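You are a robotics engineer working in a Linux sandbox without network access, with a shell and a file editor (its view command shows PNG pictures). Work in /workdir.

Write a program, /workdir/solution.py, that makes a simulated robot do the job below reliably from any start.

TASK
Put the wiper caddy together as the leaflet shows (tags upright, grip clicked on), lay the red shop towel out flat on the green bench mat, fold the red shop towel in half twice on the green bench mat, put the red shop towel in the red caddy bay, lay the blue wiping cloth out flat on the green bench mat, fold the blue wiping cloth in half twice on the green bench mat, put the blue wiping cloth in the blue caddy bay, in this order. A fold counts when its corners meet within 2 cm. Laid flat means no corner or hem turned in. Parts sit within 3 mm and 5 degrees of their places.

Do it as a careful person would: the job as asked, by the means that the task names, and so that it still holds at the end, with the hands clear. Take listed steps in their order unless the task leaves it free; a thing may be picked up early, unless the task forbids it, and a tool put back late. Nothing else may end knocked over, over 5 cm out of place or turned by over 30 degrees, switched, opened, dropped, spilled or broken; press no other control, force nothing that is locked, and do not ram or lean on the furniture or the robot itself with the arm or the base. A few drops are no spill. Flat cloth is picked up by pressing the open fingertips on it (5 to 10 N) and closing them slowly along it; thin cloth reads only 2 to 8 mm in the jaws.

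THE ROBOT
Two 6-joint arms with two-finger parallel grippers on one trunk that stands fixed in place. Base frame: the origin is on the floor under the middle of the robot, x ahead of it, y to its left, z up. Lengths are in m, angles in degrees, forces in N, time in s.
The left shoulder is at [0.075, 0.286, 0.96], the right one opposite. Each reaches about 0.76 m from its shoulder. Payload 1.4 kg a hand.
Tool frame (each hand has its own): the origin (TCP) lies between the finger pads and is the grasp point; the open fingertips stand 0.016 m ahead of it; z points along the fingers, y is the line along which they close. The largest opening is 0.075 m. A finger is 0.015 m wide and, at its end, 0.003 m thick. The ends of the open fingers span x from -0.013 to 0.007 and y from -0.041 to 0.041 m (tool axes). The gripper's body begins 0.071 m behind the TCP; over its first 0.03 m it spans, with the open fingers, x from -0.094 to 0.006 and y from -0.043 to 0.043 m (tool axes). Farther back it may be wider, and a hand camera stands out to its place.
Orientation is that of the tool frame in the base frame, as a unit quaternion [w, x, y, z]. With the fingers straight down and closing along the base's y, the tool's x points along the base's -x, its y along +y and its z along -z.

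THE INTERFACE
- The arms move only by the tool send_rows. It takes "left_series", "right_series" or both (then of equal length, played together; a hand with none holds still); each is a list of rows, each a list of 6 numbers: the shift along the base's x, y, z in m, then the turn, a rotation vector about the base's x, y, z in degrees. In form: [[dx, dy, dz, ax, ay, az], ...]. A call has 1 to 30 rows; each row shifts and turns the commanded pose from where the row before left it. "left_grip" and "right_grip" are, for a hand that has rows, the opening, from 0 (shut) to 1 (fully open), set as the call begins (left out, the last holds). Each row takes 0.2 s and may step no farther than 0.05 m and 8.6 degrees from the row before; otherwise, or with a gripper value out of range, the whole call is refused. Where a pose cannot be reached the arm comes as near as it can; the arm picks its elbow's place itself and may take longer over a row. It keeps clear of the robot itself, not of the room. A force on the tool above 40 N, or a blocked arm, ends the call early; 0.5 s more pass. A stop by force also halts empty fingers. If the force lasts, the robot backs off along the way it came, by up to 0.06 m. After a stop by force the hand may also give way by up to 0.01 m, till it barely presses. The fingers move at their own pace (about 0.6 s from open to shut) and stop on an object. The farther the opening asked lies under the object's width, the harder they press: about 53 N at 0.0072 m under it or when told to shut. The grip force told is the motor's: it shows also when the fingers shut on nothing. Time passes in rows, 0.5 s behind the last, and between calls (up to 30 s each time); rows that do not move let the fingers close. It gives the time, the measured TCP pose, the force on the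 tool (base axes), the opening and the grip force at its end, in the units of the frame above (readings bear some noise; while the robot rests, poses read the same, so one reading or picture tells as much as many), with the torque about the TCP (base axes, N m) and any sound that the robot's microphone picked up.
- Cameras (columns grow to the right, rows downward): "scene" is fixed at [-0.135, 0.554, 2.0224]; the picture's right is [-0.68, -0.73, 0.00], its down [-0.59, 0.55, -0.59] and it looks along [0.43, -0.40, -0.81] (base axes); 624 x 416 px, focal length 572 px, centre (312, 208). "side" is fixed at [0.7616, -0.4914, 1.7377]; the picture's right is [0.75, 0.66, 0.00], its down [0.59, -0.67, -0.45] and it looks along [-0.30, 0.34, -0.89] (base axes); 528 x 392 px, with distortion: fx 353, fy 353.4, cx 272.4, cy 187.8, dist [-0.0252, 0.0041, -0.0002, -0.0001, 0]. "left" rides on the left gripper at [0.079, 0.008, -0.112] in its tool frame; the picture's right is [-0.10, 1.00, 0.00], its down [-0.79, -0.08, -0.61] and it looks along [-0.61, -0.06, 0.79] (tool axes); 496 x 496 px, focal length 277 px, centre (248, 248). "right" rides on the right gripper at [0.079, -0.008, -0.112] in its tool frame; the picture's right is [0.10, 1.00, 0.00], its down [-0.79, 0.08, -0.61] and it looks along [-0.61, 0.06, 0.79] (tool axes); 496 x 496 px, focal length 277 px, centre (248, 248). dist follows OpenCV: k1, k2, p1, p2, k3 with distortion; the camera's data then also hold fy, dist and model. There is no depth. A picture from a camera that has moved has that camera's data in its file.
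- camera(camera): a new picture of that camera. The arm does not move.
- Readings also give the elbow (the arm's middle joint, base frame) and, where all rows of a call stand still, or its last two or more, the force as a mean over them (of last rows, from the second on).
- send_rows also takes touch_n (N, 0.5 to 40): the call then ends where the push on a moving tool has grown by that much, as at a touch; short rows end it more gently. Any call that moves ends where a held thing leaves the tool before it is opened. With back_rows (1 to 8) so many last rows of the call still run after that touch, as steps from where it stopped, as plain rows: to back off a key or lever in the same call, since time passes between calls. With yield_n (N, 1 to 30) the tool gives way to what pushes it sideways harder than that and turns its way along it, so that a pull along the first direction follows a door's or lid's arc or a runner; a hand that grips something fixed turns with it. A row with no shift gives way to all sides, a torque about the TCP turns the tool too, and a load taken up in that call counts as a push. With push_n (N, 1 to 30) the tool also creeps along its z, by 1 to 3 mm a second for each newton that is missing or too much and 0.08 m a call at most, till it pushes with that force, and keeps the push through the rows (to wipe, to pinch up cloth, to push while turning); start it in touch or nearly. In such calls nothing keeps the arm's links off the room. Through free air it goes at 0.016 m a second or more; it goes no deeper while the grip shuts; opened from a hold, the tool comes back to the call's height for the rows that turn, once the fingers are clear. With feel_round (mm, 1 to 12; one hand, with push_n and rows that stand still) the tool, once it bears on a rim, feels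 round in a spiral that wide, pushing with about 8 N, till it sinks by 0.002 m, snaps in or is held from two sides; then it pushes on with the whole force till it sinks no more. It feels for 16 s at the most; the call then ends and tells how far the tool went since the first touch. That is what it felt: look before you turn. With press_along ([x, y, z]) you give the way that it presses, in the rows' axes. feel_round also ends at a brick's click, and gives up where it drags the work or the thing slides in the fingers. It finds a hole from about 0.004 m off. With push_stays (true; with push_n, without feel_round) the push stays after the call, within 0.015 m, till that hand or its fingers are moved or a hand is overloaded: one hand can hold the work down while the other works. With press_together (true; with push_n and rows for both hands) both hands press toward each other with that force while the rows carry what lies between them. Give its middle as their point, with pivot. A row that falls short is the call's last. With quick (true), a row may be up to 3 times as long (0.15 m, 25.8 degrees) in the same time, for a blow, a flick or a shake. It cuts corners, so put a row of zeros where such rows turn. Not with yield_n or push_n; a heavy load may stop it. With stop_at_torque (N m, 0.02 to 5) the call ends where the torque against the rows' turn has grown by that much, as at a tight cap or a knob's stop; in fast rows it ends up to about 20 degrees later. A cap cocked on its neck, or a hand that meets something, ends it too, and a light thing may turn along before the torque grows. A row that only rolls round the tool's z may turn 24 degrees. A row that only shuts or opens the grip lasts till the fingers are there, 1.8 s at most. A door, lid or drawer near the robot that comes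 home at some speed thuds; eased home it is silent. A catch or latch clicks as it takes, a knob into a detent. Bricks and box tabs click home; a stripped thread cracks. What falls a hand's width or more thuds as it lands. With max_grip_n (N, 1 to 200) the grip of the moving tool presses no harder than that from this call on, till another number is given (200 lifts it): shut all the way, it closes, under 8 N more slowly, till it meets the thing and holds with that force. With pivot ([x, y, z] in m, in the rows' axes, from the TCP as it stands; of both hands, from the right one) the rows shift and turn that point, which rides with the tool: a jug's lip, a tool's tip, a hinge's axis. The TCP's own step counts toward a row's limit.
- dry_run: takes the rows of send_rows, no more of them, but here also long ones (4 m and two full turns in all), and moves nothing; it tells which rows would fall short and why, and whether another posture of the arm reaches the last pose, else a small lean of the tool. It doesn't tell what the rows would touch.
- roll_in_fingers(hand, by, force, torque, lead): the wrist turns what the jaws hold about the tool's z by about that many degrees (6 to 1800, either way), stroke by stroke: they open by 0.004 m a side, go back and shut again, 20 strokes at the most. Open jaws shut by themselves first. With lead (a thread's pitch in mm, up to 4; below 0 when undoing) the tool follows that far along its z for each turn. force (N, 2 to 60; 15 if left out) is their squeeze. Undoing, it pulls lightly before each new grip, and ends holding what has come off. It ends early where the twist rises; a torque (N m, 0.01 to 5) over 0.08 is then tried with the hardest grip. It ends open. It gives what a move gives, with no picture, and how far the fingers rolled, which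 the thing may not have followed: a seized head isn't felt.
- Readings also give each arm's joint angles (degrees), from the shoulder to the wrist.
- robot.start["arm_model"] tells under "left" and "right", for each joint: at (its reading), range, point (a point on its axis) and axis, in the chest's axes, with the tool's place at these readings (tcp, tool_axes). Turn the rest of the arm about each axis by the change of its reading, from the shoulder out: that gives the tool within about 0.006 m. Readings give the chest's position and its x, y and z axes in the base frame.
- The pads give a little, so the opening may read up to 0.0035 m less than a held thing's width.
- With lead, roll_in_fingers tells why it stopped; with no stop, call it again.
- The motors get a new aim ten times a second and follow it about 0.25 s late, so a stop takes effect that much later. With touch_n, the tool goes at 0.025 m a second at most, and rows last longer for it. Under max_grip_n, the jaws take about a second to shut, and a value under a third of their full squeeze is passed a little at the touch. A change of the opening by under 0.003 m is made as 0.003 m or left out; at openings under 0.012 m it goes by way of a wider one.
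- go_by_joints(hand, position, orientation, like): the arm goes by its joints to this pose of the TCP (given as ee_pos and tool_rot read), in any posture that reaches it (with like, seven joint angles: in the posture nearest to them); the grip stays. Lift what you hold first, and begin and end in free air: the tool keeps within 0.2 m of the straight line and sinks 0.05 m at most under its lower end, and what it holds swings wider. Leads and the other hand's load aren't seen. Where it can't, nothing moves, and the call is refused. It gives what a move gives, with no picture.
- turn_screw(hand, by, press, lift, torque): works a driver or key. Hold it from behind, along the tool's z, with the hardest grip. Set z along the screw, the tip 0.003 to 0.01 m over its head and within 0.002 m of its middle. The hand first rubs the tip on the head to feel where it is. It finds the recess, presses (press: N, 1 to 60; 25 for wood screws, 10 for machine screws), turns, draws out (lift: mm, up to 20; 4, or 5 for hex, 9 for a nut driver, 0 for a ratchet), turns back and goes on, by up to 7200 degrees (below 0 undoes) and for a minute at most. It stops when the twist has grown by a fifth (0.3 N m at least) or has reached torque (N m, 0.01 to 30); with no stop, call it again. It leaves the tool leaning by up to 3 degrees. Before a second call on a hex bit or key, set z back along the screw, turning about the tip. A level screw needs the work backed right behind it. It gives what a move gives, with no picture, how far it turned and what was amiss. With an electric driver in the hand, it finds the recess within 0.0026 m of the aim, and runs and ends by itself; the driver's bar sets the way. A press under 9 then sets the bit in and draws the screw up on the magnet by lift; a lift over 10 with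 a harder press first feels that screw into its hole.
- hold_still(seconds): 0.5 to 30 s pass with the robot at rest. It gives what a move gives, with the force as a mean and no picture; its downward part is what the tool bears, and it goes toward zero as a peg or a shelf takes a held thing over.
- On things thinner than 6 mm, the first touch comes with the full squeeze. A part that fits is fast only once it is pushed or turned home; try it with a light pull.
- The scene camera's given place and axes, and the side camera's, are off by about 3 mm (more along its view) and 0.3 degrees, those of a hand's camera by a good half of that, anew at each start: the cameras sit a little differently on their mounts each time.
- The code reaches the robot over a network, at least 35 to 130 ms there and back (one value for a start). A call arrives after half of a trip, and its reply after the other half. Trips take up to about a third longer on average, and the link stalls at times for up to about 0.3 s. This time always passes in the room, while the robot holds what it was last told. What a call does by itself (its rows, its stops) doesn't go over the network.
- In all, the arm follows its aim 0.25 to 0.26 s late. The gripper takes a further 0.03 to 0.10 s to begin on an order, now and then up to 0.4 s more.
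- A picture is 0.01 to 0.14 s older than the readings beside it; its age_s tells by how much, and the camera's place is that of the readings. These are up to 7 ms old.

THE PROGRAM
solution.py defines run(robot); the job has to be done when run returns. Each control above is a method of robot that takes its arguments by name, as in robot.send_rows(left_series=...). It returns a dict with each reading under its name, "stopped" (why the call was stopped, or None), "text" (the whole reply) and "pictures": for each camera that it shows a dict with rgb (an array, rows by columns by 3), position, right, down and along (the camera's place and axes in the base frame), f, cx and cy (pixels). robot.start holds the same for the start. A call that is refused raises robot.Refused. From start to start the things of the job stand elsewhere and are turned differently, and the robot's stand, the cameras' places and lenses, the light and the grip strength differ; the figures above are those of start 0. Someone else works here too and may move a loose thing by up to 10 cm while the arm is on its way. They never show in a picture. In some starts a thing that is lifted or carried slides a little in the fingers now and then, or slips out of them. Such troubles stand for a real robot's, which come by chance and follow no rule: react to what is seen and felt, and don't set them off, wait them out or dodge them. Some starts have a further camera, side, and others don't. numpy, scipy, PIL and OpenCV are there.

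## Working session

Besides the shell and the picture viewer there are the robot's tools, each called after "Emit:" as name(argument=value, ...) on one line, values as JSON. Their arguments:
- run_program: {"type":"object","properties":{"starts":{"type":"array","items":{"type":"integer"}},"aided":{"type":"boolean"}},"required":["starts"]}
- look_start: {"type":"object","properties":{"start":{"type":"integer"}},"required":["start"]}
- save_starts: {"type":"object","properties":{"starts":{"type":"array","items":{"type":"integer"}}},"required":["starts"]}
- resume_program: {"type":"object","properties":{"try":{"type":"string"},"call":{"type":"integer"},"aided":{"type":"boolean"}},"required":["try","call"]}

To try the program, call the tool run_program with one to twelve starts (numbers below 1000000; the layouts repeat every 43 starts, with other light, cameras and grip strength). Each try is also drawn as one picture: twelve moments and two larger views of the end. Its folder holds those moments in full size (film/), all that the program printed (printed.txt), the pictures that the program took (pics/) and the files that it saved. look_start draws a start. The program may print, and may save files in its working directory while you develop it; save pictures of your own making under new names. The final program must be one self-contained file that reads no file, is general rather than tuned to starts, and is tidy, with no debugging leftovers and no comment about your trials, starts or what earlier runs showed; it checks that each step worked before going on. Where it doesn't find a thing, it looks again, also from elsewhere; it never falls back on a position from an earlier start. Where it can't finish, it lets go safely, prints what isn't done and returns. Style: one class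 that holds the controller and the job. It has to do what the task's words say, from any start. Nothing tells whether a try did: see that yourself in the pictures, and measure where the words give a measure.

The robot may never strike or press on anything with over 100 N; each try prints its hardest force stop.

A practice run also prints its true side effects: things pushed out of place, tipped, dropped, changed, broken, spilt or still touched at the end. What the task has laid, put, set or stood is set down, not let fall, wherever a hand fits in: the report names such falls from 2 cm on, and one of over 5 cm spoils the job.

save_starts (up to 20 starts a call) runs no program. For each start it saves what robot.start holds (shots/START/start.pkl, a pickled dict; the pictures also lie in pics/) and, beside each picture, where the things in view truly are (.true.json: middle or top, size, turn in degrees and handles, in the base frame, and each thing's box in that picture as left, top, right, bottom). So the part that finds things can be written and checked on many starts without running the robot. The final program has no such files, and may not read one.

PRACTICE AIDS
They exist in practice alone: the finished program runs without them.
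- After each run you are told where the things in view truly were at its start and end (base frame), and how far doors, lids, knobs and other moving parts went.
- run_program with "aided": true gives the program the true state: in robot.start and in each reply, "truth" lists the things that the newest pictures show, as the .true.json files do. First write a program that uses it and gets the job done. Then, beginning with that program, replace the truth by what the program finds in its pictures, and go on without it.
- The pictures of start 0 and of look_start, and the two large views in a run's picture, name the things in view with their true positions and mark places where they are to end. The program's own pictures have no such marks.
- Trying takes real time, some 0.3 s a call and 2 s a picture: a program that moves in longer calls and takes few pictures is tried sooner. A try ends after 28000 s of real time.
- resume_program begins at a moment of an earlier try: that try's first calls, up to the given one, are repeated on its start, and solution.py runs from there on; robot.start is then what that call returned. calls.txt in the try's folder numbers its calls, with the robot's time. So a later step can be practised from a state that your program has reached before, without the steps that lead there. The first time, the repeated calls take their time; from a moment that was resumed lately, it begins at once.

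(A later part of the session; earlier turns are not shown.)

Emit:
run_program(starts=[0,1,2,3,4,5,8,11,19,22,25,14], aided=true)

```text
start 0: the program ran to its end; ended at 273 s after 200 calls; force stops 0; side effects: none; picture: runs/019_start0/film.png
truly, at the start (base frame, m): divider middle [0.343, -0.488, 0.788], turned -26.0 degrees; red tag middle [0.505, -0.484, 0.781], turned -14.0 degrees; blue tag middle [0.684, -0.457, 0.781], turned 1.0 degrees; carry grip middle [0.725, -0.234, 0.753], turned 82.0 degrees; red shop towel middle [0.385, 0.367, 0.757], its own corners [[0.421, 0.393, 0.741], [0.484, 0.347, 0.751], [0.322, 0.344, 0.741], [0.343, 0.448, 0.748]], 26% lying open; green bench mat top [0.425, 0.0, 0.742], turned -90.0 degrees; red caddy bay top [0.368, -0.305, 0.744], turned -90.0 degrees; blue wiping cloth middle [0.598, 0.36, 0.759], its own corners [[0.52, 0.364, 0.741], [0.518, 0.301, 0.741], [0.587, 0.279, 0.753], [0.63, 0.467, 0.741]], 23% lying open; blue caddy bay top [0.562, -0.305, 0.744], turned -90.0 degrees; divider stand middle [0.343, -0.488, 0.753], turned -26.0 degrees; first tag stand middle [0.505, -0.484, 0.753], turned -14.0 degrees; wiper caddy middle [0.465, -0.301, 0.765], turned -90.0 degrees
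truly, at the end (base frame, m): divider middle [0.465, -0.306, 0.786], turned -90.0 degrees; red tag middle [0.365, -0.202, 0.779], turned 0.0 degrees; blue tag middle [0.565, -0.203, 0.779], turned 0.0 degrees; carry grip middle [0.735, -0.233, 0.753], turned 27.0 degrees; red shop towel middle [0.385, 0.367, 0.757], its own corners [[0.421, 0.393, 0.741], [0.484, 0.347, 0.751], [0.322, 0.344, 0.741], [0.343, 0.448, 0.748]], 26% lying open; green bench mat top [0.425, 0.0, 0.742], turned -90.0 degrees; red caddy bay top [0.368, -0.305, 0.744], turned -90.0 degrees; blue wiping cloth middle [0.598, 0.36, 0.759], its own corners [[0.52, 0.364, 0.741], [0.518, 0.301, 0.741], [0.587, 0.279, 0.753], [0.63, 0.467, 0.741]], 23% lying open; blue caddy bay top [0.562, -0.305, 0.744], turned -90.0 degrees; divider stand middle [0.343, -0.488, 0.753], turned -26.0 degrees; wiper caddy middle [0.465, -0.301, 0.765], turned -90.0 degrees; first tag stand middle [0.505, -0.483, 0.753], turned -14.0 degrees

start 1: the program ran to its end; ended at 398 s after 279 calls; force stops 0; side effects: wp red tag on the floor; picture: runs/019_start1/film.png
truly, at the start (base frame, m): divider middle [0.368, -0.459, 0.788], turned -1.0 degrees; red tag middle [0.524, -0.501, 0.781], turned 30.0 degrees; blue tag middle [0.659, -0.488, 0.781], turned -4.0 degrees; carry grip middle [0.763, -0.277, 0.753], turned 112.0 degrees; red shop towel middle [0.36, 0.344, 0.76], its own corners [[0.394, 0.365, 0.741], [0.454, 0.318, 0.752], [0.294, 0.315, 0.741], [0.316, 0.417, 0.741]], 24% lying open; green bench mat top [0.425, 0.0, 0.742], turned -90.0 degrees; red caddy bay top [0.368, -0.305, 0.744], turned -90.0 degrees; blue wiping cloth middle [0.564, 0.319, 0.759], its own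 corners [[0.501, 0.311, 0.741], [0.533, 0.231, 0.744], [0.567, 0.224, 0.75], [0.559, 0.442, 0.741]], 22% lying open; blue caddy bay top [0.562, -0.305, 0.744], turned -90.0 degrees; divider stand middle [0.368, -0.459, 0.753], turned -1.0 degrees; first tag stand middle [0.524, -0.501, 0.753], turned 30.0 degrees; wiper caddy middle [0.465, -0.301, 0.765], turned -90.0 degrees
truly, at the end (base frame, m): divider middle [0.462, -0.298, 0.786], turned -91.0 degrees; red tag middle [0.38, -0.465, 0.002], turned 67.0 degrees; blue tag middle [0.564, -0.199, 0.779], turned -1.0 degrees; carry grip middle [0.462, -0.298, 0.828], turned 89.0 degrees; red shop towel middle [0.36, 0.344, 0.76], its own corners [[0.394, 0.365, 0.741], [0.454, 0.318, 0.752], [0.294, 0.315, 0.741], [0.316, 0.417, 0.741]], 24% lying open; green bench mat top [0.425, 0.0, 0.742], turned -90.0 degrees; red caddy bay top [0.365, -0.297, 0.744], turned -91.0 degrees; blue wiping cloth middle [0.564, 0.319, 0.759], its own corners [[0.501, 0.311, 0.741], [0.533, 0.231, 0.744], [0.567, 0.224, 0.75], [0.559, 0.442, 0.741]], 22% lying open; blue caddy bay top [0.559, -0.301, 0.744], turned -91.0 degrees; divider stand middle [0.368, -0.458, 0.753], turned -1.0 degrees; wiper caddy middle [0.462, -0.295, 0.765], turned -91.0 degrees; first tag stand middle [0.521, -0.496, 0.753], turned 35.0 degrees

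start 2: the program ran to its end; ended at 486 s after 272 calls; force stops 0; side effects: none; picture: runs/019_start2/film.png
truly, at the start (base frame, m): divider middle [0.369, -0.472, 0.788], turned 8.0 degrees; red tag middle [0.52, -0.451, 0.781], turned -5.0 degrees; blue tag middle [0.63, -0.497, 0.781], turned -30.0 degrees; carry grip middle [0.631, -0.025, 0.753], turned 78.0 degrees; red shop towel middle [0.363, 0.287, 0.758], its own corners [[0.396, 0.308, 0.741], [0.455, 0.256, 0.748], [0.286, 0.293, 0.741], [0.32, 0.357, 0.741]], 25% lying open; green bench mat top [0.425, 0.0, 0.742], turned -90.0 degrees; red caddy bay top [0.368, -0.305, 0.744], turned -90.0 degrees; blue wiping cloth middle [0.584, 0.342, 0.76], its own corners [[0.513, 0.322, 0.741], [0.56, 0.25, 0.741], [0.622, 0.306, 0.78], [0.595, 0.464, 0.741]], 24% lying open; blue caddy bay top [0.562, -0.305, 0.744], turned -90.0 degrees; divider stand middle [0.369, -0.472, 0.753], turned 8.0 degrees; wiper caddy middle [0.465, -0.301, 0.765], turned -90.0 degrees; first tag stand middle [0.52, -0.451, 0.753], turned -5.0 degrees; second tag stand middle [0.63, -0.497, 0.753], turned -30.0 degrees
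truly, at the end (base frame, m): divider middle [0.519, -0.329, 0.772], turned 91.0 degrees; red tag middle [0.365, -0.203, 0.779], turned 0.0 degrees; blue tag middle [0.371, -0.11, 0.772], turned 91.0 degrees; carry grip middle [0.375, -0.43, 0.752], turned 5.0 degrees; red shop towel middle [0.363, 0.287, 0.758], its own corners [[0.396, 0.308, 0.741], [0.455, 0.256, 0.748], [0.286, 0.293, 0.741], [0.32, 0.357, 0.741]], 25% lying open; green bench mat top [0.425, 0.0, 0.742], turned -90.0 degrees; red caddy bay top [0.368, -0.305, 0.744], turned -90.0 degrees; blue wiping cloth middle [0.584, 0.342, 0.76], its own corners [[0.513, 0.322, 0.741], [0.56, 0.25, 0.741], [0.622, 0.306, 0.78], [0.595, 0.464, 0.741]], 24% lying open; blue caddy bay top [0.562, -0.305, 0.744], turned -90.0 degrees; divider stand middle [0.369, -0.472, 0.753], turned 8.0 degrees; wiper caddy middle [0.465, -0.301, 0.765], turned -90.0 degrees; first tag stand middle [0.52, -0.451, 0.753], turned -5.0 degrees; second tag stand middle [0.63, -0.497, 0.753], turned -30.0 degrees

start 3: the program ran to its end; ended at 345 s after 240 calls; force stops 0; side effects: none; picture: runs/019_start3/film.png
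truly, at the start (base frame, m): divider middle [0.36, -0.461, 0.788], turned -4.0 degrees; red tag middle [0.521, -0.457, 0.781], turned -16.0 degrees; blue tag middle [0.749, -0.404, 0.781], turned 30.0 degrees; carry grip middle [0.669, -0.062, 0.753], turned 90.0 degrees; red shop towel middle [0.381, 0.362, 0.757], its own corners [[0.43, 0.372, 0.741], [0.438, 0.295, 0.744], [0.29, 0.392, 0.741], [0.349, 0.449, 0.745]], 25% lying open; green bench mat top [0.425, 0.0, 0.742], turned -90.0 degrees; red caddy bay top [0.368, -0.305, 0.744], turned -90.0 degrees; blue wiping cloth middle [0.616, 0.372, 0.757], its own corners [[0.545, 0.348, 0.741], [0.612, 0.284, 0.742], [0.605, 0.264, 0.768], [0.583, 0.48, 0.741]], 23% lying open; blue caddy bay top [0.562, -0.305, 0.744], turned -90.0 degrees; divider stand middle [0.36, -0.461, 0.753], turned -4.0 degrees; first tag stand middle [0.521, -0.457, 0.753], turned -16.0 degrees; wiper caddy middle [0.465, -0.301, 0.765], turned -90.0 degrees
truly, at the end (base frame, m): divider middle [0.465, -0.304, 0.786], turned -90.0 degrees; red tag middle [0.365, -0.203, 0.779], turned 0.0 degrees; blue tag middle [0.374, -0.738, 0.202], turned -180.0 degrees; carry grip middle [0.466, -0.304, 0.828], turned -90.0 degrees; red shop towel middle [0.381, 0.362, 0.757], its own corners [[0.43, 0.372, 0.741], [0.438, 0.295, 0.744], [0.29, 0.392, 0.741], [0.349, 0.449, 0.745]], 25% lying open; green bench mat top [0.425, 0.0, 0.742], turned -90.0 degrees; red caddy bay top [0.368, -0.305, 0.744], turned -90.0 degrees; blue wiping cloth middle [0.616, 0.372, 0.757], its own corners [[0.545, 0.348, 0.741], [0.612, 0.284, 0.742], [0.605, 0.264, 0.768], [0.583, 0.48, 0.741]], 23% lying open; blue caddy bay top [0.562, -0.305, 0.744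], turned -90.0 degrees; divider stand middle [0.36, -0.46, 0.753], turned -4.0 degrees; wiper caddy middle [0.465, -0.301, 0.765], turned -90.0 degrees; first tag stand middle [0.521, -0.46, 0.753], turned -16.0 degrees

start 4: the program ran to its end; ended at 301 s after 206 calls; force stops 0; side effects: none; picture: runs/019_start4/film.png
truly, at the start (base frame, m): divider middle [0.35, -0.518, 0.788], turned 1.0 degrees; red tag middle [0.502, -0.506, 0.781], turned 6.0 degrees; blue tag middle [0.597, -0.519, 0.781], turned -7.0 degrees; carry grip middle [0.625, -0.025, 0.753], turned 124.0 degrees; red shop towel middle [0.358, 0.209, 0.755], its own corners [[0.416, 0.229, 0.741], [0.441, 0.164, 0.759], [0.264, 0.228, 0.741], [0.338, 0.296, 0.742]], 28% lying open; green bench mat top [0.425, -0.05, 0.742], turned -90.0 degrees; red caddy bay top [0.368, -0.355, 0.744], turned -90.0 degrees; blue wiping cloth middle [0.582, 0.223, 0.757], its own corners [[0.513, 0.215, 0.741], [0.555, 0.123, 0.744], [0.568, 0.148, 0.761], [0.57, 0.327, 0.741]], 23% lying open; blue caddy bay top [0.562, -0.355, 0.744], turned -90.0 degrees; divider stand middle [0.35, -0.518, 0.753], turned 1.0 degrees; first tag stand middle [0.502, -0.506, 0.753], turned 6.0 degrees; wiper caddy middle [0.465, -0.351, 0.765], turned -90.0 degrees; second tag stand middle [0.597, -0.519, 0.753], turned -7.0 degrees
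truly, at the end (base frame, m): divider middle [0.46, -0.323, 0.786], turned -90.0 degrees; red tag middle [0.359, -0.221, 0.779], turned 0.0 degrees; blue tag middle [0.559, -0.221, 0.779], turned 0.0 degrees; carry grip middle [0.46, -0.323, 0.828], turned -90.0 degrees; red shop towel middle [0.358, 0.209, 0.755], its own corners [[0.416, 0.229, 0.741], [0.441, 0.164, 0.759], [0.264, 0.228, 0.741], [0.338, 0.296, 0.742]], 28% lying open; green bench mat top [0.425, -0.05, 0.742], turned -90.0 degrees; red caddy bay top [0.362, -0.323, 0.744], turned -90.0 degrees; blue wiping cloth middle [0.582, 0.223, 0.757], its own corners [[0.513, 0.215, 0.741], [0.555, 0.123, 0.744], [0.568, 0.148, 0.761], [0.57, 0.327, 0.741]], 23% lying open; blue caddy bay top [0.556, -0.323, 0.744], turned -90.0 degrees; divider stand middle [0.35, -0.516, 0.753], turned 1.0 degrees; wiper caddy middle [0.459, -0.319, 0.765], turned -90.0 degrees; first tag stand middle [0.502, -0.505, 0.753], turned 5.0 degrees; second tag stand middle [0.596, -0.521, 0.753], turned -7.0 degrees; orange lead middle [0.48, 0.725, 0.743]

start 5: the program ran to its end; ended at 427 s after 294 calls; force stops 0; side effects: none; picture: runs/019_start5/film.png
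truly, at the start (base frame, m): divider middle [0.345, -0.498, 0.788], turned -18.0 degrees; red tag middle [0.503, -0.491, 0.781], turned 26.0 degrees; blue tag middle [0.649, -0.48, 0.781], turned 24.0 degrees; carry grip middle [0.64, -0.113, 0.753], turned -71.0 degrees; red shop towel middle [0.369, 0.295, 0.758], its own corners [[0.407, 0.318, 0.741], [0.469, 0.277, 0.746], [0.279, 0.305, 0.741], [0.321, 0.371, 0.741]], 28% lying open; green bench mat top [0.425, 0.0, 0.742], turned -90.0 degrees; red caddy bay top [0.368, -0.305, 0.744], turned -90.0 degrees; blue wiping cloth middle [0.628, 0.333, 0.756], its own corners [[0.552, 0.291, 0.741], [0.594, 0.234, 0.763], [0.634, 0.239, 0.745], [0.624, 0.455, 0.741]], 23% lying open; blue caddy bay top [0.562, -0.305, 0.744], turned -90.0 degrees; divider stand middle [0.345, -0.498, 0.753], turned -18.0 degrees; first tag stand middle [0.503, -0.491, 0.753], turned 26.0 degrees; wiper caddy middle [0.465, -0.301, 0.765], turned -90.0 degrees; second tag stand middle [0.649, -0.48, 0.753], turned 24.0 degrees
truly, at the end (base frame, m): divider middle [0.459, -0.274, 0.786], turned -90.0 degrees; red tag middle [0.359, -0.172, 0.779], turned 0.0 degrees; blue tag middle [0.311, -0.435, 0.746], turned -126.0 degrees; carry grip middle [0.46, -0.275, 0.828], turned 90.0 degrees; red shop towel middle [0.369, 0.295, 0.758], its own corners [[0.407, 0.318, 0.741], [0.469, 0.277, 0.746], [0.279, 0.305, 0.741], [0.321, 0.371, 0.741]], 28% lying open; green bench mat top [0.425, 0.0, 0.742], turned -90.0 degrees; red caddy bay top [0.362, -0.274, 0.744], turned -90.0 degrees; blue wiping cloth middle [0.628, 0.333, 0.756], its own corners [[0.552, 0.291, 0.741], [0.594, 0.234, 0.763], [0.634, 0.239, 0.745], [0.624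, 0.455, 0.741]], 23% lying open; blue caddy bay top [0.556, -0.273, 0.744], turned -90.0 degrees; divider stand middle [0.345, -0.498, 0.753], turned -18.0 degrees; first tag stand middle [0.502, -0.49, 0.753], turned 27.0 degrees; wiper caddy middle [0.459, -0.27, 0.765], turned -90.0 degrees

start 8: the program ran to its end; ended at 330 s after 226 calls; force stops 0; side effects: none; picture: runs/019_start8/film.png
truly, at the start (base frame, m): divider middle [0.316, -0.516, 0.788], turned 8.0 degrees; red tag middle [0.477, -0.509, 0.781], turned 0.0 degrees; blue tag middle [0.571, -0.541, 0.781], turned 6.0 degrees; carry grip middle [0.58, -0.158, 0.753], turned 60.0 degrees; red shop towel middle [0.347, 0.328, 0.757], its own corners [[0.381, 0.34, 0.742], [0.442, 0.296, 0.762], [0.252, 0.266, 0.741], [0.276, 0.393, 0.742]], 28% lying open; green bench mat top [0.375, -0.05, 0.742], turned -90.0 degrees; red caddy bay top [0.318, -0.355, 0.744], turned -90.0 degrees; blue wiping cloth middle [0.556, 0.261, 0.759], its own corners [[0.481, 0.242, 0.741], [0.541, 0.163, 0.741], [0.58, 0.223, 0.791], [0.52, 0.379, 0.741]], 25% lying open; blue caddy bay top [0.512, -0.355, 0.744], turned -90.0 degrees; wiper caddy middle [0.415, -0.351, 0.765], turned -90.0 degrees; divider stand middle [0.316, -0.516, 0.753], turned 8.0 degrees; first tag stand middle [0.477, -0.509, 0.753], turned 0.0 degrees; second tag stand middle [0.571, -0.541, 0.753], turned 6.0 degrees
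truly, at the end (base frame, m): divider middle [0.415, -0.355, 0.786], turned -90.0 degrees; red tag middle [0.315, -0.253, 0.779], turned 0.0 degrees; blue tag middle [0.515, -0.252, 0.779], turned 0.0 degrees; carry grip middle [0.414, -0.354, 0.828], turned -90.0 degrees; red shop towel middle [0.347, 0.328, 0.757], its own corners [[0.381, 0.34, 0.742], [0.442, 0.296, 0.762], [0.252, 0.266, 0.741], [0.276, 0.393, 0.742]], 28% lying open; green bench mat top [0.375, -0.05, 0.742], turned -90.0 degrees; red caddy bay top [0.318, -0.355, 0.744], turned -90.0 degrees; blue wiping cloth middle [0.556, 0.261, 0.759], its own corners [[0.481, 0.242, 0.741], [0.541, 0.163, 0.741], [0.58, 0.223, 0.791], [0.52, 0.379, 0.741]], 25% lying open; blue caddy bay top [0.512, -0.355, 0.744], turned -90.0 degrees; divider stand middle [0.316, -0.515, 0.753], turned 8.0 degrees; wiper caddy middle [0.415, -0.351, 0.765], turned -90.0 degrees; first tag stand middle [0.477, -0.508, 0.753], turned 0.0 degrees; second tag stand middle [0.571, -0.542, 0.753], turned 6.0 degrees; orange lead middle [0.43, 0.725, 0.743]

start 11: the program ran to its end; ended at 381 s after 267 calls; force stops 0; side effects: none; picture: runs/019_start11/film.png
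truly, at the start (base frame, m): divider middle [0.337, -0.658, 0.788], turned -2.0 degrees; red tag middle [0.47, -0.605, 0.781], turned 0.0 degrees; blue tag middle [0.666, -0.546, 0.781], turned 14.0 degrees; carry grip middle [0.558, -0.149, 0.754], turned 38.0 degrees; red shop towel middle [0.29, 0.139, 0.758], its own corners [[0.323, 0.156, 0.741], [0.377, 0.097, 0.752], [0.219, 0.121, 0.741], [0.235, 0.208, 0.741]], 25% lying open; green bench mat top [0.375, -0.15, 0.742], turned -90.0 degrees; red caddy bay top [0.318, -0.455, 0.744], turned -90.0 degrees; blue wiping cloth middle [0.537, 0.19, 0.759], its own corners [[0.464, 0.213, 0.741], [0.496, 0.116, 0.742], [0.506, 0.188, 0.773], [0.559, 0.326, 0.741]], 30% lying open; blue caddy bay top [0.512, -0.455, 0.744], turned -90.0 degrees; divider stand middle [0.337, -0.658, 0.753], turned -2.0 degrees; wiper caddy middle [0.415, -0.451, 0.765], turned -90.0 degrees; first tag stand middle [0.47, -0.605, 0.753], turned 0.0 degrees
truly, at the end (base frame, m): divider middle [0.415, -0.455, 0.786], turned -90.0 degrees; red tag middle [0.315, -0.353, 0.779], turned 0.0 degrees; blue tag middle [0.32, -0.482, 0.746], turned -61.0 degrees; carry grip middle [0.415, -0.455, 0.827], turned -90.0 degrees; red shop towel middle [0.29, 0.139, 0.758], its own corners [[0.323, 0.156, 0.741], [0.377, 0.097, 0.752], [0.219, 0.121, 0.741], [0.235, 0.208, 0.741]], 25% lying open; green bench mat top [0.375, -0.15, 0.742], turned -90.0 degrees; red caddy bay top [0.318, -0.455, 0.744], turned -90.0 degrees; blue wiping cloth middle [0.537, 0.19, 0.759], its own corners [[0.464, 0.213, 0.741], [0.496, 0.116, 0.742], [0.506, 0.188, 0.773], [0.559, 0.326, 0.741]], 30% lying open; blue caddy bay top [0.512, -0.455, 0.744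], turned -90.0 degrees; wiper caddy middle [0.415, -0.451, 0.765], turned -90.0 degrees; divider stand middle [0.337, -0.657, 0.753], turned -2.0 degrees; orange lead middle [0.43, 0.625, 0.743]; first tag stand middle [0.469, -0.604, 0.753], turned 1.0 degrees; orange plug middle [0.562, 0.602, 0.747], turned -90.0 degrees; orange plug middle [0.562, 0.647, 0.747], turned -90.0 degrees

start 19: the program ran to its end; ended at 282 s after 194 calls; force stops 0; side effects: none; picture: runs/019_start19/film.png
truly, at the start (base frame, m): divider middle [0.359, -0.495, 0.788], turned -15.0 degrees; red tag middle [0.511, -0.503, 0.781], turned 9.0 degrees; blue tag middle [0.621, -0.5, 0.781], turned -18.0 degrees; carry grip middle [0.723, -0.252, 0.753], turned 149.0 degrees; red shop towel middle [0.368, 0.379, 0.76], its own corners [[0.397, 0.371, 0.741], [0.423, 0.304, 0.751], [0.291, 0.421, 0.741], [0.366, 0.458, 0.741]], 23% lying open; green bench mat top [0.425, 0.0, 0.742], turned -90.0 degrees; red caddy bay top [0.368, -0.305, 0.744], turned -90.0 degrees; blue wiping cloth middle [0.607, 0.29, 0.761], its own corners [[0.536, 0.251, 0.741], [0.594, 0.199, 0.741], [0.589, 0.2, 0.749], [0.591, 0.415, 0.741]], 25% lying open; blue caddy bay top [0.562, -0.305, 0.744], turned -90.0 degrees; divider stand middle [0.359, -0.495, 0.753], turned -15.0 degrees; first tag stand middle [0.511, -0.503, 0.753], turned 9.0 degrees; wiper caddy middle [0.465, -0.301, 0.765], turned -90.0 degrees; second tag stand middle [0.621, -0.5, 0.753], turned -18.0 degrees; leaflet middle [0.753, 0.069, 0.873], turned -98.0 degrees
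truly, at the end (base frame, m): divider middle [0.465, -0.306, 0.786], turned -90.0 degrees; red tag middle [0.365, -0.202, 0.779], turned 0.0 degrees; blue tag middle [0.565, -0.202, 0.779], turned 0.0 degrees; carry grip middle [0.723, -0.252, 0.753], turned 149.0 degrees; red shop towel middle [0.368, 0.379, 0.76], its own corners [[0.397, 0.371, 0.741], [0.423, 0.304, 0.751], [0.291, 0.421, 0.741], [0.366, 0.458, 0.741]], 23% lying open; green bench mat top [0.425, 0.0, 0.742], turned -90.0 degrees; red caddy bay top [0.368, -0.305, 0.744], turned -90.0 degrees; blue wiping cloth middle [0.607, 0.29, 0.761], its own corners [[0.536, 0.251, 0.741], [0.594, 0.199, 0.741], [0.589, 0.2, 0.749], [0.591, 0.415, 0.741]], 25% lying open; blue caddy bay top [0.562, -0.305, 0.744], turned -90.0 degrees; divider stand middle [0.359, -0.494, 0.753], turned -15.0 degrees; wiper caddy middle [0.465, -0.301, 0.765], turned -90.0 degrees; first tag stand middle [0.511, -0.501, 0.753], turned 9.0 degrees; second tag stand middle [0.622, -0.499, 0.753], turned -17.0 degrees

start 22: the program ran to its end; ended at 241 s after 162 calls; force stops 0; side effects: none; picture: runs/019_start22/film.png
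truly, at the start (base frame, m): divider middle [0.363, -0.529, 0.788], turned -9.0 degrees; red tag middle [0.525, -0.547, 0.781], turned 6.0 degrees; blue tag middle [0.638, -0.542, 0.781], turned -36.0 degrees; carry grip middle [0.583, -0.148, 0.755], turned 73.0 degrees; red shop towel middle [0.353, 0.245, 0.756], its own corners [[0.402, 0.268, 0.741], [0.449, 0.199, 0.748], [0.276, 0.266, 0.741], [0.313, 0.334, 0.743]], 28% lying open; green bench mat top [0.425, -0.05, 0.742], turned -90.0 degrees; red caddy bay top [0.368, -0.355, 0.744], turned -90.0 degrees; blue wiping cloth middle [0.586, 0.285, 0.758], its own corners [[0.508, 0.271, 0.741], [0.557, 0.195, 0.741], [0.564, 0.18, 0.741], [0.6, 0.416, 0.741]], 27% lying open; blue caddy bay top [0.562, -0.355, 0.744], turned -90.0 degrees; divider stand middle [0.363, -0.529, 0.753], turned -9.0 degrees; wiper caddy middle [0.465, -0.351, 0.765], turned -90.0 degrees; first tag stand middle [0.525, -0.547, 0.753], turned 6.0 degrees
truly, at the end (base frame, m): divider middle [0.465, -0.355, 0.786], turned -90.0 degrees; red tag middle [0.364, -0.253, 0.779], turned 0.0 degrees; blue tag middle [0.565, -0.253, 0.779], turned 0.0 degrees; carry grip middle [0.465, -0.355, 0.828], turned -90.0 degrees; red shop towel middle [0.353, 0.245, 0.756], its own corners [[0.402, 0.268, 0.741], [0.449, 0.199, 0.748], [0.276, 0.266, 0.741], [0.313, 0.334, 0.743]], 28% lying open; green bench mat top [0.425, -0.05, 0.742], turned -90.0 degrees; red caddy bay top [0.368, -0.355, 0.744], turned -90.0 degrees; blue wiping cloth middle [0.586, 0.285, 0.758], its own corners [[0.508, 0.271, 0.741], [0.557, 0.195, 0.741], [0.564, 0.18, 0.741], [0.6, 0.416, 0.741]], 27% lying open; blue caddy bay top [0.562, -0.355, 0.744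], turned -90.0 degrees; divider stand middle [0.363, -0.528, 0.753], turned -9.0 degrees; wiper caddy middle [0.465, -0.351, 0.765], turned -90.0 degrees; first tag stand middle [0.524, -0.545, 0.753], turned 6.0 degrees; orange lead middle [0.48, 0.725, 0.743]

start 25: the program ran to its end; ended at 413 s after 287 calls; force stops 0; side effects: none; picture: runs/019_start25/film.png
truly, at the start (base frame, m): divider middle [0.299, -0.62, 0.788], turned -2.0 degrees; red tag middle [0.466, -0.648, 0.781], turned 16.0 degrees; blue tag middle [0.569, -0.656, 0.781], turned -9.0 degrees; carry grip middle [0.683, -0.477, 0.753], turned -32.0 degrees; red shop towel middle [0.307, 0.226, 0.758], its own corners [[0.351, 0.25, 0.741], [0.395, 0.189, 0.747], [0.206, 0.239, 0.741], [0.276, 0.302, 0.743]], 25% lying open; green bench mat top [0.375, -0.15, 0.742], turned -90.0 degrees; red caddy bay top [0.318, -0.455, 0.744], turned -90.0 degrees; blue wiping cloth middle [0.528, 0.186, 0.758], its own corners [[0.465, 0.168, 0.741], [0.54, 0.091, 0.742], [0.527, 0.085, 0.759], [0.496, 0.288, 0.741]], 23% lying open; blue caddy bay top [0.512, -0.455, 0.744], turned -90.0 degrees; divider stand middle [0.299, -0.62, 0.753], turned -2.0 degrees; wiper caddy middle [0.415, -0.451, 0.765], turned -90.0 degrees; first tag stand middle [0.466, -0.648, 0.753], turned 16.0 degrees
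truly, at the end (base frame, m): divider middle [0.415, -0.453, 0.786], turned -90.0 degrees; red tag middle [0.319, -0.585, 0.749], turned 88.0 degrees; blue tag middle [0.515, -0.352, 0.779], turned 0.0 degrees; carry grip middle [0.415, -0.454, 0.828], turned -91.0 degrees; red shop towel middle [0.307, 0.226, 0.758], its own corners [[0.351, 0.25, 0.741], [0.395, 0.189, 0.747], [0.206, 0.239, 0.741], [0.276, 0.302, 0.743]], 25% lying open; green bench mat top [0.375, -0.15, 0.742], turned -90.0 degrees; red caddy bay top [0.318, -0.454, 0.744], turned -90.0 degrees; blue wiping cloth middle [0.528, 0.186, 0.758], its own corners [[0.465, 0.168, 0.741], [0.54, 0.091, 0.742], [0.527, 0.085, 0.759], [0.496, 0.288, 0.741]], 23% lying open; blue caddy bay top [0.512, -0.454, 0.744], turned -90.0 degrees; wiper caddy middle [0.415, -0.45, 0.765], turned -90.0 degrees; divider stand middle [0.299, -0.62, 0.753], turned -2.0 degrees; orange lead middle [0.429, 0.625, 0.743]; first tag stand middle [0.466, -0.649, 0.753], turned 22.0 degrees; orange plug middle [0.561, 0.602, 0.747], turned -90.0 degrees; orange plug middle [0.561, 0.648, 0.747], turned -90.0 degrees; second tag stand middle [0.569, -0.655, 0.753], turned -9.0 degrees

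start 14: the program ran to its end; ended at 275 s after 178 calls; force stops 0; side effects: none; picture: runs/019_start14/film.png
truly, at the start (base frame, m): divider middle [0.361, -0.467, 0.788], turned 13.0 degrees; red tag middle [0.522, -0.456, 0.781], turned 11.0 degrees; blue tag middle [0.618, -0.507, 0.781], turned 32.0 degrees; carry grip middle [0.62, -0.082, 0.753], turned -92.0 degrees; red shop towel middle [0.349, 0.325, 0.758], its own corners [[0.38, 0.355, 0.741], [0.425, 0.322, 0.771], [0.268, 0.285, 0.741], [0.272, 0.383, 0.741]], 28% lying open; green bench mat top [0.425, 0.0, 0.742], turned -90.0 degrees; red caddy bay top [0.368, -0.305, 0.744], turned -90.0 degrees; blue wiping cloth middle [0.629, 0.34, 0.76], its own corners [[0.548, 0.323, 0.741], [0.607, 0.247, 0.743], [0.596, 0.247, 0.754], [0.646, 0.466, 0.741]], 24% lying open; blue caddy bay top [0.562, -0.305, 0.744], turned -90.0 degrees; divider stand middle [0.361, -0.467, 0.753], turned 13.0 degrees; first tag stand middle [0.522, -0.456, 0.753], turned 11.0 degrees; wiper caddy middle [0.465, -0.301, 0.765], turned -90.0 degrees; second tag stand middle [0.618, -0.507, 0.753], turned 32.0 degrees
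truly, at the end (base frame, m): divider middle [0.466, -0.306, 0.786], turned -90.0 degrees; red tag middle [0.365, -0.203, 0.779], turned 0.0 degrees; blue tag middle [0.565, -0.203, 0.779], turned 0.0 degrees; carry grip middle [0.466, -0.305, 0.828], turned -89.0 degrees; red shop towel middle [0.349, 0.325, 0.758], its own corners [[0.38, 0.355, 0.741], [0.425, 0.322, 0.771], [0.268, 0.285, 0.741], [0.272, 0.383, 0.741]], 28% lying open; green bench mat top [0.425, 0.0, 0.742], turned -90.0 degrees; red caddy bay top [0.368, -0.305, 0.744], turned -90.0 degrees; blue wiping cloth middle [0.629, 0.34, 0.76], its own corners [[0.548, 0.323, 0.741], [0.607, 0.247, 0.743], [0.596, 0.247, 0.754], [0.646, 0.466, 0.741]], 24% lying open; blue caddy bay top [0.562, -0.305, 0.744], turned -90.0 degrees; divider stand middle [0.361, -0.466, 0.753], turned 13.0 degrees; wiper caddy middle [0.465, -0.301, 0.765], turned -90.0 degrees; first tag stand middle [0.521, -0.452, 0.753], turned 12.0 degrees; second tag stand middle [0.618, -0.506, 0.753], turned 31.0 degrees
```

```bash
cd /workdir; for s in 0 1 2 3 4 5 8 11 14 19 22 25; do echo "=== $s: $(grep -E "^DONE|^ERR|^DROPPED" runs/019_start$s/dev.txt | tr '\n' ';' | cut -c1-300)  find_caddy/show: $(grep -c INHAND runs/019_start$s/dev.txt)"; grep -B1 ">>" runs/019_start$s/dev.txt | grep -v "^--" | sed 's/the commanded pose is now the measured one//; s/STOP.*//' | cut -c1-140 | paste - - | head -6; done
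```

```text
=== 0: DONE divider True;DONE grip False;DONE red tag True;DONE blue tag True;  find_caddy/show: 0
=== 1: DONE divider True;DONE grip True;ERR the red tag is not to be found standing on the bench;DONE blue tag True;  find_caddy/show: 4
117 fit_in 5r 26s t=174 | r [41.1, -304.3, 97.5] e[0.8, 0.9, -8.5] F[-2.0, 0.1, 8.4] op 23.2/54 {'push_n': 25, 'feel_round': 4} 	    >> ['the right tool went since the first touch: [0.0003, 0.0003, -0.0001]']
197 fly 13r 4s t=285 | r [187.0, -78.8, 168.9] e[-1.5, 1.2, -16.3] F[-1.1, -0.8, 0.3] op 30.0/0  	    >> ['heard: thud, thud, thud, thud']
=== 2: DROPPED divider;DONE divider True;ERR the grip is not to be found standing on the bench;DONE red tag True;DROPPED blue tag;DONE blue tag True;  find_caddy/show: 10
58 fit_in 6r 2s t=85 | r [40.4, -304.0, 98.0] e[0.4, 0.8, -1.9] F[-0.2, 0.7, -0.4] op 0.0/42  	    >> ['stopped in row 6 (right hand): the held thing left the tool; ']
100 fit_in 5r 28s t=165 | r [43.1, -303.7, 53.9] e[1.8, 5.8, -53.5] F[-1.4, 1.9, 8.9] op 23.0/54 {'push_n': 25, 'feel_round': 4} 	    >> ['the right tool went since the first touch: [0.0005, 0.0033, -0.0121]']
115 fit_in 5r 35s t=210 | r [10.1, -297.7, 30.5] e[-45.9, 12.0, -109.7] F[1.6, -0.4, 0.1] op 23.0/54 {'push_n': 25, 'feel_round': 4} 	    >> ['the right tool went since the first touch: [-0.0362, 0.0072, -0.0363]']
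130 fit_in 5r 27s t=252 | r [43.1, -306.3, 43.1] e[0.6, 0.2, -61.2] F[-0.5, 1.2, 8.3] op 23.0/54 {'push_n': 25, 'feel_round': 4} 	    >> ['the right tool went since the first touch: [0.0003, 0.0003, -0.0013]']
145 fit_in 5r 30s t=292 | r [46.1, -307.7, 70.1] e[-12.1, 2.2, -63.1] F[-1.7, 1.4, 7.7] op 23.0/54 {'push_n': 25, 'feel_round': 4} 	    >> ['the right tool went since the first touch: [0.0012, 0.0004, -0.0021]']
156 fly 15r 4s t=310 | r [162.7, -15.0, 124.1] e[-10.0, 1.8, -17.6] F[-0.9, -0.9, 0.9] op 30.0/0  	    >> ['heard: thud']
=== 3: DONE divider True;DONE grip True;DONE red tag True;ERR the blue tag is not to be found standing on the bench;  find_caddy/show: 4
112 fit_in 5r 16s t=163 | r [41.4, -301.6, 98.0] e[0.3, 5.5, -8.8] F[1.2, -0.3, 1.6] op 22.9/60 {'push_n': 25, 'feel_round': 4} 	    >> ['the right tool went since the first touch: [-0.0008, 0.0047, -0.0115]', 'stopped in row 5 (right hand): it sank and bears again, or
200 fly 12r 4s t=287 | r [124.9, -79.3, 193.4] e[-1.7, -0.6, -1.9] F[-1.2, -0.1, -0.1] op 29.9/0  	    >> ['heard: thud, thud']
=== 4: DONE divider True;DONE grip True;DONE red tag True;DONE blue tag True;  find_caddy/show: 2
118 fit_in 5r 30s t=182 | r [40.8, -305.0, 96.8] e[2.0, 1.1, -14.4] F[-0.8, 0.3, 9.8] op 23.0/59 {'push_n': 25, 'feel_round': 4} 	    >> ['the right tool went since the first touch: [0.0002, -0.0001, -0.0001]']
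=== 5: DONE divider True;DONE grip True;DONE red tag True;ERR the blue tag is not to be found standing on the bench;  find_caddy/show: 8
105 fit_in 5r 24s t=165 | r [40.5, -305.5, 102.3] e[3.1, -3.2, -10.1] F[-0.1, 0.5, 8.7] op 23.0/56 {'push_n': 25, 'feel_round': 4} 	    >> ['the right tool went since the first touch: [-0.0004, -0.0013, -0.0014]']
125 fly 20r 8s t=194 | r [40.4, -228.8, 184.3] e[-0.1, -159.8, 91.3] F[0.7, 1.9, -0.2] op 3.2/55 | l [-1.7, 22.5, 198.4] e[0.6, 0.3, 2.1] F[	    >> ['stopped in row 20 (right hand): the arm was blocked; ']
179 fly 10r 2s t=268 | r [212.7, -482.8, 151.9] e[0.4, 22.1, 49.9] F[0.2, -0.5, -0.5] op 19.0/0 {'max_grip_n': 200} 	    >> ["right hand out of reach, approached as far as the arm can: row 8 (row 8: the arm can't take that pose from this posture; short by 0
254 fly 13r 4s t=373 | r [128.9, -74.2, 201.3] e[0.4, 1.1, 4.2] F[-1.4, -0.9, -0.4] op 29.9/0  	    >> ['heard: thud']
=== 8: DONE divider True;DONE grip True;DONE red tag True;DONE blue tag True;  find_caddy/show: 6
105 fit_in 5r 26s t=163 | r [41.9, -303.8, 96.9] e[2.5, -1.9, -9.3] F[-1.3, 0.7, 9.0] op 23.2/53 {'push_n': 25, 'feel_round': 4} 	    >> ['the right tool went since the first touch: [0.0002, 0.0002, -0.001]']
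=== 11: DONE divider True;DONE grip True;DONE red tag True;ERR the blue tag is not to be found standing on the bench;  find_caddy/show: 8
105 fit_in 5r 9s t=149 | r [41.0, -296.1, 110.8] e[-0.9, 9.8, 5.0] F[0.5, -0.2, -0.7] op 22.9/53 {'push_n': 25, 'feel_round': 4} 	    >> ['the right tool went since the first touch: [0.0006, 0.0082, -0.0062]', 'stopped in row 5 (right hand): it sank and bears again, or 
120 fit_in 5r 8s t=172 | r [41.4, -303.4, 102.5] e[2.9, -4.5, -11.3] F[0.2, -0.7, -1.0] op 22.9/53 {'push_n': 25, 'feel_round': 4} 	    >> ['the right tool went since the first touch: [0.0009, 0.0003, -0.0144]', 'heard: snap', 'stopped in row 5 (right hand): it sank and b
227 fly 14r 3s t=325 | r [180.6, -50.1, 198.2] e[-1.6, -1.4, 0.4] F[-0.6, -0.6, -0.1] op 30.0/0  	    >> ['heard: thud']
=== 14: DONE divider True;DONE grip True;DONE red tag True;DONE blue tag True;  find_caddy/show: 4
105 fit_in 5r 31s t=170 | r [41.7, -306.9, 97.0] e[-3.0, 0.0, -11.1] F[-1.2, 0.3, 8.2] op 23.0/56 {'push_n': 25, 'feel_round': 4} 	    >> ['the right tool went since the first touch: [0.0, 0.0002, -0.0016]']
125 fly 21r 8s t=201 | r [48.2, -64.6, 86.0] e[7.5, 6.6, -6.9] F[0.6, 0.1, -0.5] op 3.0/57 | l [-1.2, 22.9, 198.3] e[-0.7, -0.8, 1.8] F[-0.3	    >> ['right hand out of reach, approached as far as the arm can: row 21 (row 21: the arm would meet the other arm; short by 0.008 m and 0
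=== 19: DONE divider True;DONE grip False;DONE red tag True;DONE blue tag True;  find_caddy/show: 0
=== 22: DONE divider True;DONE grip True;DONE red tag True;DONE blue tag True;  find_caddy/show: 0
97 fit_in 5r 27s t=151 | r [41.7, -305.3, 96.4] e[0.5, 0.6, -10.4] F[1.2, -1.2, 9.7] op 23.0/58 {'push_n': 25, 'feel_round': 4} 	    >> ['the right tool went since the first touch: [0.0004, 0.0005, -0.0001]']
=== 25: DONE divider True;DONE grip True;ERR the red tag is not to be found standing on the bench;DONE blue tag True;  find_caddy/show: 6
125 fit_in 5r 25s t=187 | r [40.1, -302.8, 96.2] e[2.5, 2.7, -10.0] F[-2.2, 1.2, 8.0] op 22.9/54 {'push_n': 25, 'feel_round': 4} 	    >> ['the right tool went since the first touch: [0.0004, 0.0004, -0.0002]']
205 fly 14r 4s t=303 | r [191.1, -44.3, 179.8] e[2.0, 5.7, -17.6] F[3.6, -0.8, 0.9] op 30.2/0  	    >> ['heard: thud']
266 fly 21r 4s t=385 | r [37.5, -71.6, 146.5] e[4.0, 1.3, 58.6] F[0.3, -0.3, 0.5] op 2.9/54 | l [1.6, 23.6, 198.6] e[2.5, -1.7, 3.6] F[-0.3,	    >> ['right hand out of reach, approached as far as the arm can: row 19 (row 19: the arm would meet the other arm; short by 0.01 m and 1.
```

```bash
cd /workdir && f() { awk "/$2/,/$3/" runs/019_start$1/dev.txt | sed 's/np.float64//g; s/array//g; s/the commanded pose is now the measured one//' | cut -c1-200; }; f 2 "GRASP divider" "DONE divider"; f 22 "GRASP grip" "DONE grip" | tail -22;  f 11 "REPORT 9. grip" "DONE grip" | grep -E "REPORT|>>|SEAT"; f 0 "DONE divider" "DONE grip" | grep -vE "look|fly"; f 19 "DONE divider" "DONE grip" | grep -vE "look|fly" | head -12
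```

```text
GRASP divider 0 0 0 0 0 0.02
39 fly 6r 2s t=60 | r [-54.5, -475.5, 131.8] e[2.1, -1.5, 2.8] F[0.8, 0.5, 0.5] op 19.9/0 {'max_grip_n': 200} 
40 look right support 146 innov [ 1.  -0.2  0.1] [ 0.18 -0.   -0.09] caddy [  40.3 -305.9] -0.38
LAST 0.6061667490386398
41 take_part 2r 1s t=61 | r [-54.6, -474.2, 109.5] e[1.6, -1.3, 2.6] F[1.6, 0.3, 0.5] op 19.9/0  
42 move_on 3r 1s t=62 | r [-56.4, -472.3, 88.8] e[1.3, -0.6, 2.4] F[1.0, 0.5, -0.1] op 19.9/0  
43 take_part 1r 1s t=63 | r [-56.4, -472.4, 88.4] e[1.2, -0.9, 2.0] F[0.8, -0.8, 0.9] op 4.3/54  
REPORT 44 divider true [-167.   96.    2.] yaw -82 tilt 1 caddy [0. 0.]
45 take_part 4r 2s t=65 | r [-58.5, -471.3, 117.1] e[-1.0, 0.4, -4.4] F[-0.1, -0.6, -1.3] op 3.9/54  
### MARK taken call 45 real 105 sim 65.0
46 fly 19r 6s t=70 | r [40.3, -71.5, 106.9] e[0.5, -1.4, -0.9] F[3.6, 1.7, 0.3] op 3.9/54 | l [-1.0, 24.3, 196.4] e[-0.5, 0.5, -0.2] F[-1.0, 0.0, 0.2] op 74.9/0  
47 look left support 169 innov [-0.2  1.3 -0.8] [0.13 0.09 0.11] caddy [  38.8 -305.7] -0.13
48 look right support 197 innov [-1.5 -0.3 -0.2] [-0.08  0.02  0.  ] caddy [  40.8 -305.7] -0.15
49 park 15r 4s t=74 | l [-164.0, 437.2, 249.0] e[-0.4, -1.1, -0.9] F[-2.5, -1.0, -1.9] op 74.9/0  
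INHAND divider [0.34, 0.64] (([ 3.4, -0.2, -1.5]), ([-0.2,  4.8,  0.4])) (([  1.2,   0. , -16.1]), ([-0.4, -0.7,  0.3]))
50 fly 15r 4s t=78 | r [39.4, -303.8, 170.3] e[-1.4, 0.6, -3.7] F[0.3, 0.7, -0.5] op 3.9/54  
51 look right support 416 innov [ 0.7 -0.2 -0.7] [ 0.59 -0.14  0.08] caddy [  39.9 -304.5] -0.05
REPORT 52 divider true [ 3.  0. 67.] yaw 0 tilt 0 caddy [0. 0.] belief [ 0.9  2.  67. ] [ 0.7 -0.2  0.1]
53 fit_in 1r 1s t=79 | r [39.5, -303.7, 165.6] e[-0.3, -0.4, -0.1] F[-0.1, 0.1, -1.3] op 3.9/54  
54 move_on 2r 2s t=80 | r [39.6, -301.8, 160.1] e[-0.6, -0.4, 0.1] F[0.4, -0.6, 1.2] op 3.9/54  
REPORT 55 divider true [ 1. -1. 57.] yaw 0 tilt 4 caddy [0. 0.] belief [-3.7  0.8 57.4] [0.3 3.8 0.2]
56 move_on 12r 4s t=83 | r [40.2, -302.1, 135.3] e[-0.3, 1.0, 0.5] F[-0.2, 0.0, -0.1] op 3.5/54  
REPORT 57 divider true [-1. -1. 32.] yaw 0 tilt 9 caddy [0. 0.] belief [ 1.4 -0.5 32.4] [-0.1  0.7  0.1]
58 fit_in 6r 2s t=85 | r [40.4, -304.0, 98.0] e[0.4, 0.8, -1.9] F[-0.2, 0.7, -0.4] op 0.0/42  STOP stopped in row 6 (right hand): the held thing left the tool; 
    >> ['stopped in row 6 (right hand): the held thing left the tool; ']
REPORT 59 divider true [-14. -50. -15.] yaw 2 tilt 90 caddy [0. 0.] belief [-0.3 -0.8 -4.9] [-0.2  0.6  0.5]
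60 fit_in 9r 2s t=88 | r [38.9, -304.6, 166.6] e[-1.0, 0.2, -2.3] F[-0.1, -0.6, -0.7] op 0.0/41  
DROPPED divider
DONE divider True
REPORT 87 grip true [267.  53. -72.] yaw -16 tilt 0 caddy [0. 0.]
88 take_part 4r 2s t=123 | r [-14.9, -39.4, 54.4] e[-1.6, -0.1, -4.4] F[-0.6, -0.3, -1.1] op 23.0/58  
### MARK taken call 88 real 183 sim 123.4
89 fly 28r 8s t=130 | r [41.6, -303.5, 138.4] e[0.5, 0.5, 0.3] F[-1.3, 1.1, 0.4] op 23.0/59  
90 look right support 328 innov [0.  0.5 0.3] [-0.16  0.19  0.05] caddy [  40.1 -304.9] -0.07
REPORT 91 grip true [ 2. -1. 43.] yaw 0 tilt 0 caddy [0. 0.] belief [ 1.5 -1.6 39.3] [0.  0.5 0.4]
92 fit_in 2r 1s t=131 | r [39.6, -304.4, 122.2] e[-0.5, 0.7, 1.0] F[1.5, 0.1, 0.1] op 23.0/57  
93 move_on 2r 2s t=132 | r [39.6, -304.8, 115.3] e[-1.0, 1.0, 1.3] F[0.0, -0.1, -0.2] op 23.0/58  
REPORT 94 grip true [-0.  1. 19.] yaw 0 tilt 0 caddy [0. 0.] belief [ 0.1  0.4 16.2] [-0.2  0.2  0. ]
95 move_on 2r 1s t=133 | r [40.8, -304.7, 108.6] e[-0.3, 1.5, 1.8] F[-0.8, -0.4, -1.1] op 23.0/58  
REPORT 96 grip true [-0. -0. 12.] yaw 0 tilt 0 caddy [0. 0.] belief [ 0.2 -0.6  9.6] [0.2 0.2 0.1]
97 fit_in 5r 27s t=151 | r [41.7, -305.3, 96.4] e[0.5, 0.6, -10.4] F[1.2, -1.2, 9.7] op 23.0/58 {'push_n': 25, 'feel_round': 4} 
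    >> ['the right tool went since the first touch: [0.0004, 0.0005, -0.0001]']
REPORT 98 grip true [ 0. -1.  1.] yaw 0 tilt 1 caddy [0. 0.] belief [-0.1 -1.6 -2.6] [-0.  -0.5 -0.1]
99 assemble 1r 2s t=153 | r [40.8, -304.2, 97.9] e[-0.8, 1.3, 1.5] F[0.3, 0.2, 0.2] op 36.3/0  
100 assemble 3r 1s t=154 | r [42.3, -306.0, 113.4] e[0.6, -0.8, -22.9] F[2.6, -0.6, -0.3] op 36.3/0  
101 fly 10r 2s t=157 | r [35.6, -293.4, 184.1] e[1.5, -0.9, -20.9] F[0.2, -0.5, 0.4] op 30.0/0  
102 look right support 173 innov [ 0.3  1.3 -0.2] [ 0.15  0.08 -0.08] caddy [  40.5 -303.6] -0.06
103 fly 12r 3s t=160 | r [27.7, -305.4, 184.4] e[2.1, -0.4, -20.5] F[0.3, -0.3, 1.2] op 30.0/0  
104 look right support 191 innov [ 0.5 -0.   0.1] [ 0.03 -0.1   0.07] caddy [  39.8 -305. ] 0.01
SEAT grip 0.69 [ 1.3 -4.  -3. ] [0.1 0.4 0.1]
DONE grip True
REPORT 91 grip true [266.  46. -72.] yaw -52 tilt 2 caddy [-0. -0.]
REPORT 99 grip true [-0.  5. 39.] yaw 0 tilt 4 caddy [-0. -0.] belief [-0.1  2.6 41.7] [-0.6  0.3  0.3]
REPORT 102 grip true [-1.  3. 16.] yaw 0 tilt 3 caddy [-0. -0.] belief [ 0.9  0.6 17.6] [ 0.1 -0.2  0. ]
REPORT 104 grip true [-0.  1. 16.] yaw 0 tilt 3 caddy [-0. -0.] belief [-0.  -0.6 17.5] [-0.3 -0.2  0.1]
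    >> ['the right tool went since the first touch: [0.0006, 0.0082, -0.0062]', 'stopped in row 5 (right hand): it sank and bears again, or is held from two sides; ']
REPORT 106 grip true [ 6.  0. 10.] yaw 0 tilt 9 caddy [-0. -0.] belief [ 5.5 -1.6 11.8] [-1.5  6.   0.4]
REPORT 114 grip true [-3. -0. 37.] yaw 0 tilt 3 caddy [-0. -0.] belief [-2.7 -1.1 36.2] [-0.1  0.8 -0.4]
REPORT 117 grip true [-1.  2. 16.] yaw 0 tilt 3 caddy [-0. -0.] belief [-1.7  0.8 15.5] [ 0.1  0.1 -0.3]
REPORT 119 grip true [-1.  1. 16.] yaw 0 tilt 3 caddy [-0. -0.] belief [-0.6  0.1 14.8] [ 0.1  0.1 -0.2]
    >> ['the right tool went since the first touch: [0.0009, 0.0003, -0.0144]', 'heard: snap', 'stopped in row 5 (right hand): it sank and bears again, or is held from two sides; ']
REPORT 121 grip true [-0. -0.  1.] yaw 0 tilt 0 caddy [-0. -0.] belief [ 1.  -0.9  0.7] [-0.5 -2.3  0.1]
SEAT grip 0.66 [ 1.  -2.8 -3.1] [ 0.6 -0.   0.1]
DONE divider True
REPORT 62 divider true [-1. -0.  0.] yaw 0 tilt 0 caddy [0. 0.]
### MARK divider call 62 real 129 sim 81.6
INSPECT grip 0.6082494640571193 [ 0.3016 -0.2326  0.001 ] 82.05595436566142
GRASP grip 44 -12 -54 0 0 0.067
LAST 0.25021182865736624
69 take_part 2r 1s t=96 | r [283.3, -237.6, 42.6] e[0.8, 0.7, 5.1] F[1.6, 0.6, 0.1] op 67.3/0  
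70 move_on 3r 1s t=97 | r [297.8, -234.8, 27.7] e[3.6, 1.0, 7.8] F[-4.0, -0.8, 0.4] op 67.3/0  
71 take_part 1r 1s t=98 | r [300.1, -235.0, 30.5] e[6.0, 0.7, 10.5] F[-0.2, -0.2, 0.4] op 24.2/53  
REPORT 72 grip true [  72. -270.  -74.] yaw -63 tilt 1 caddy [0. 0.]
73 take_part 1r 1s t=99 | r [299.0, -235.1, 28.6] e[4.9, 0.7, 8.6] F[0.1, 0.5, 0.9] op 39.2/0  
74 take_part 3r 1s t=100 | r [280.2, -238.2, 49.8] e[-0.1, 1.1, -3.7] F[3.2, 0.3, -1.1] op 39.2/0  
### MARK taken call 74 real 152 sim 100.0
INSPECT grip 0.49915214724724954 [ 0.3066 -0.2344  0.001 ] 26.40681229198258
GRASP grip 48 -4 0 0 0 0.039
LAST 0.1953911256974089
### MARK taken call 88 real 177 sim 119.5
INSPECT grip 0.5127606847467073 [ 0.3085 -0.2333  0.001 ] 26.746823716177524
GRASP grip 48 -4 0 0 0 0.039
LAST 0.18472127048130077
### MARK taken call 102 real 202 sim 139.7
INSPECT grip 0.4275811012946106 [ 0.3072 -0.2333  0.001 ] 26.81271496339775
GRASP grip 48 -4 0 0 0 0.039
LAST 0.183654409187396
### MARK taken call 116 real 227 sim 159.6
INSPECT grip 0.49767627908513984 [ 0.3081 -0.2336  0.001 ] 26.36646099554706
GRASP grip 48 -4 0 0 0 0.039
LAST 0.18383113134683926
### MARK taken call 130 real 252 sim 180.6
INSPECT grip 0.5183994252819029 [ 0.3086 -0.2333  0.001 ] 27.029831111676536
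DONE grip False
DONE divider True
REPORT 62 divider true [-1. -0.  0.] yaw 0 tilt 0 caddy [0. 0.]
### MARK divider call 62 real 129 sim 83.3
INSPECT grip 0.49404035932536605 [ 0.2962 -0.2491  0.001 ] 148.4906454515137
GRASP grip 44 0 30 0 180 0.051
LAST 0.18967338238786002
### MARK taken call 68 real 144 sim 95.7
INSPECT grip 0.5144482014671464 [ 0.2964 -0.2491  0.001 ] 148.78466483343064
GRASP grip 44 0 30 0 180 0.051
LAST 0.1981739186658721
### MARK taken call 82 real 172 sim 117.9
INSPECT grip 0.5082905230663022 [ 0.2957 -0.2485  0.001 ] 148.51902596890287
```

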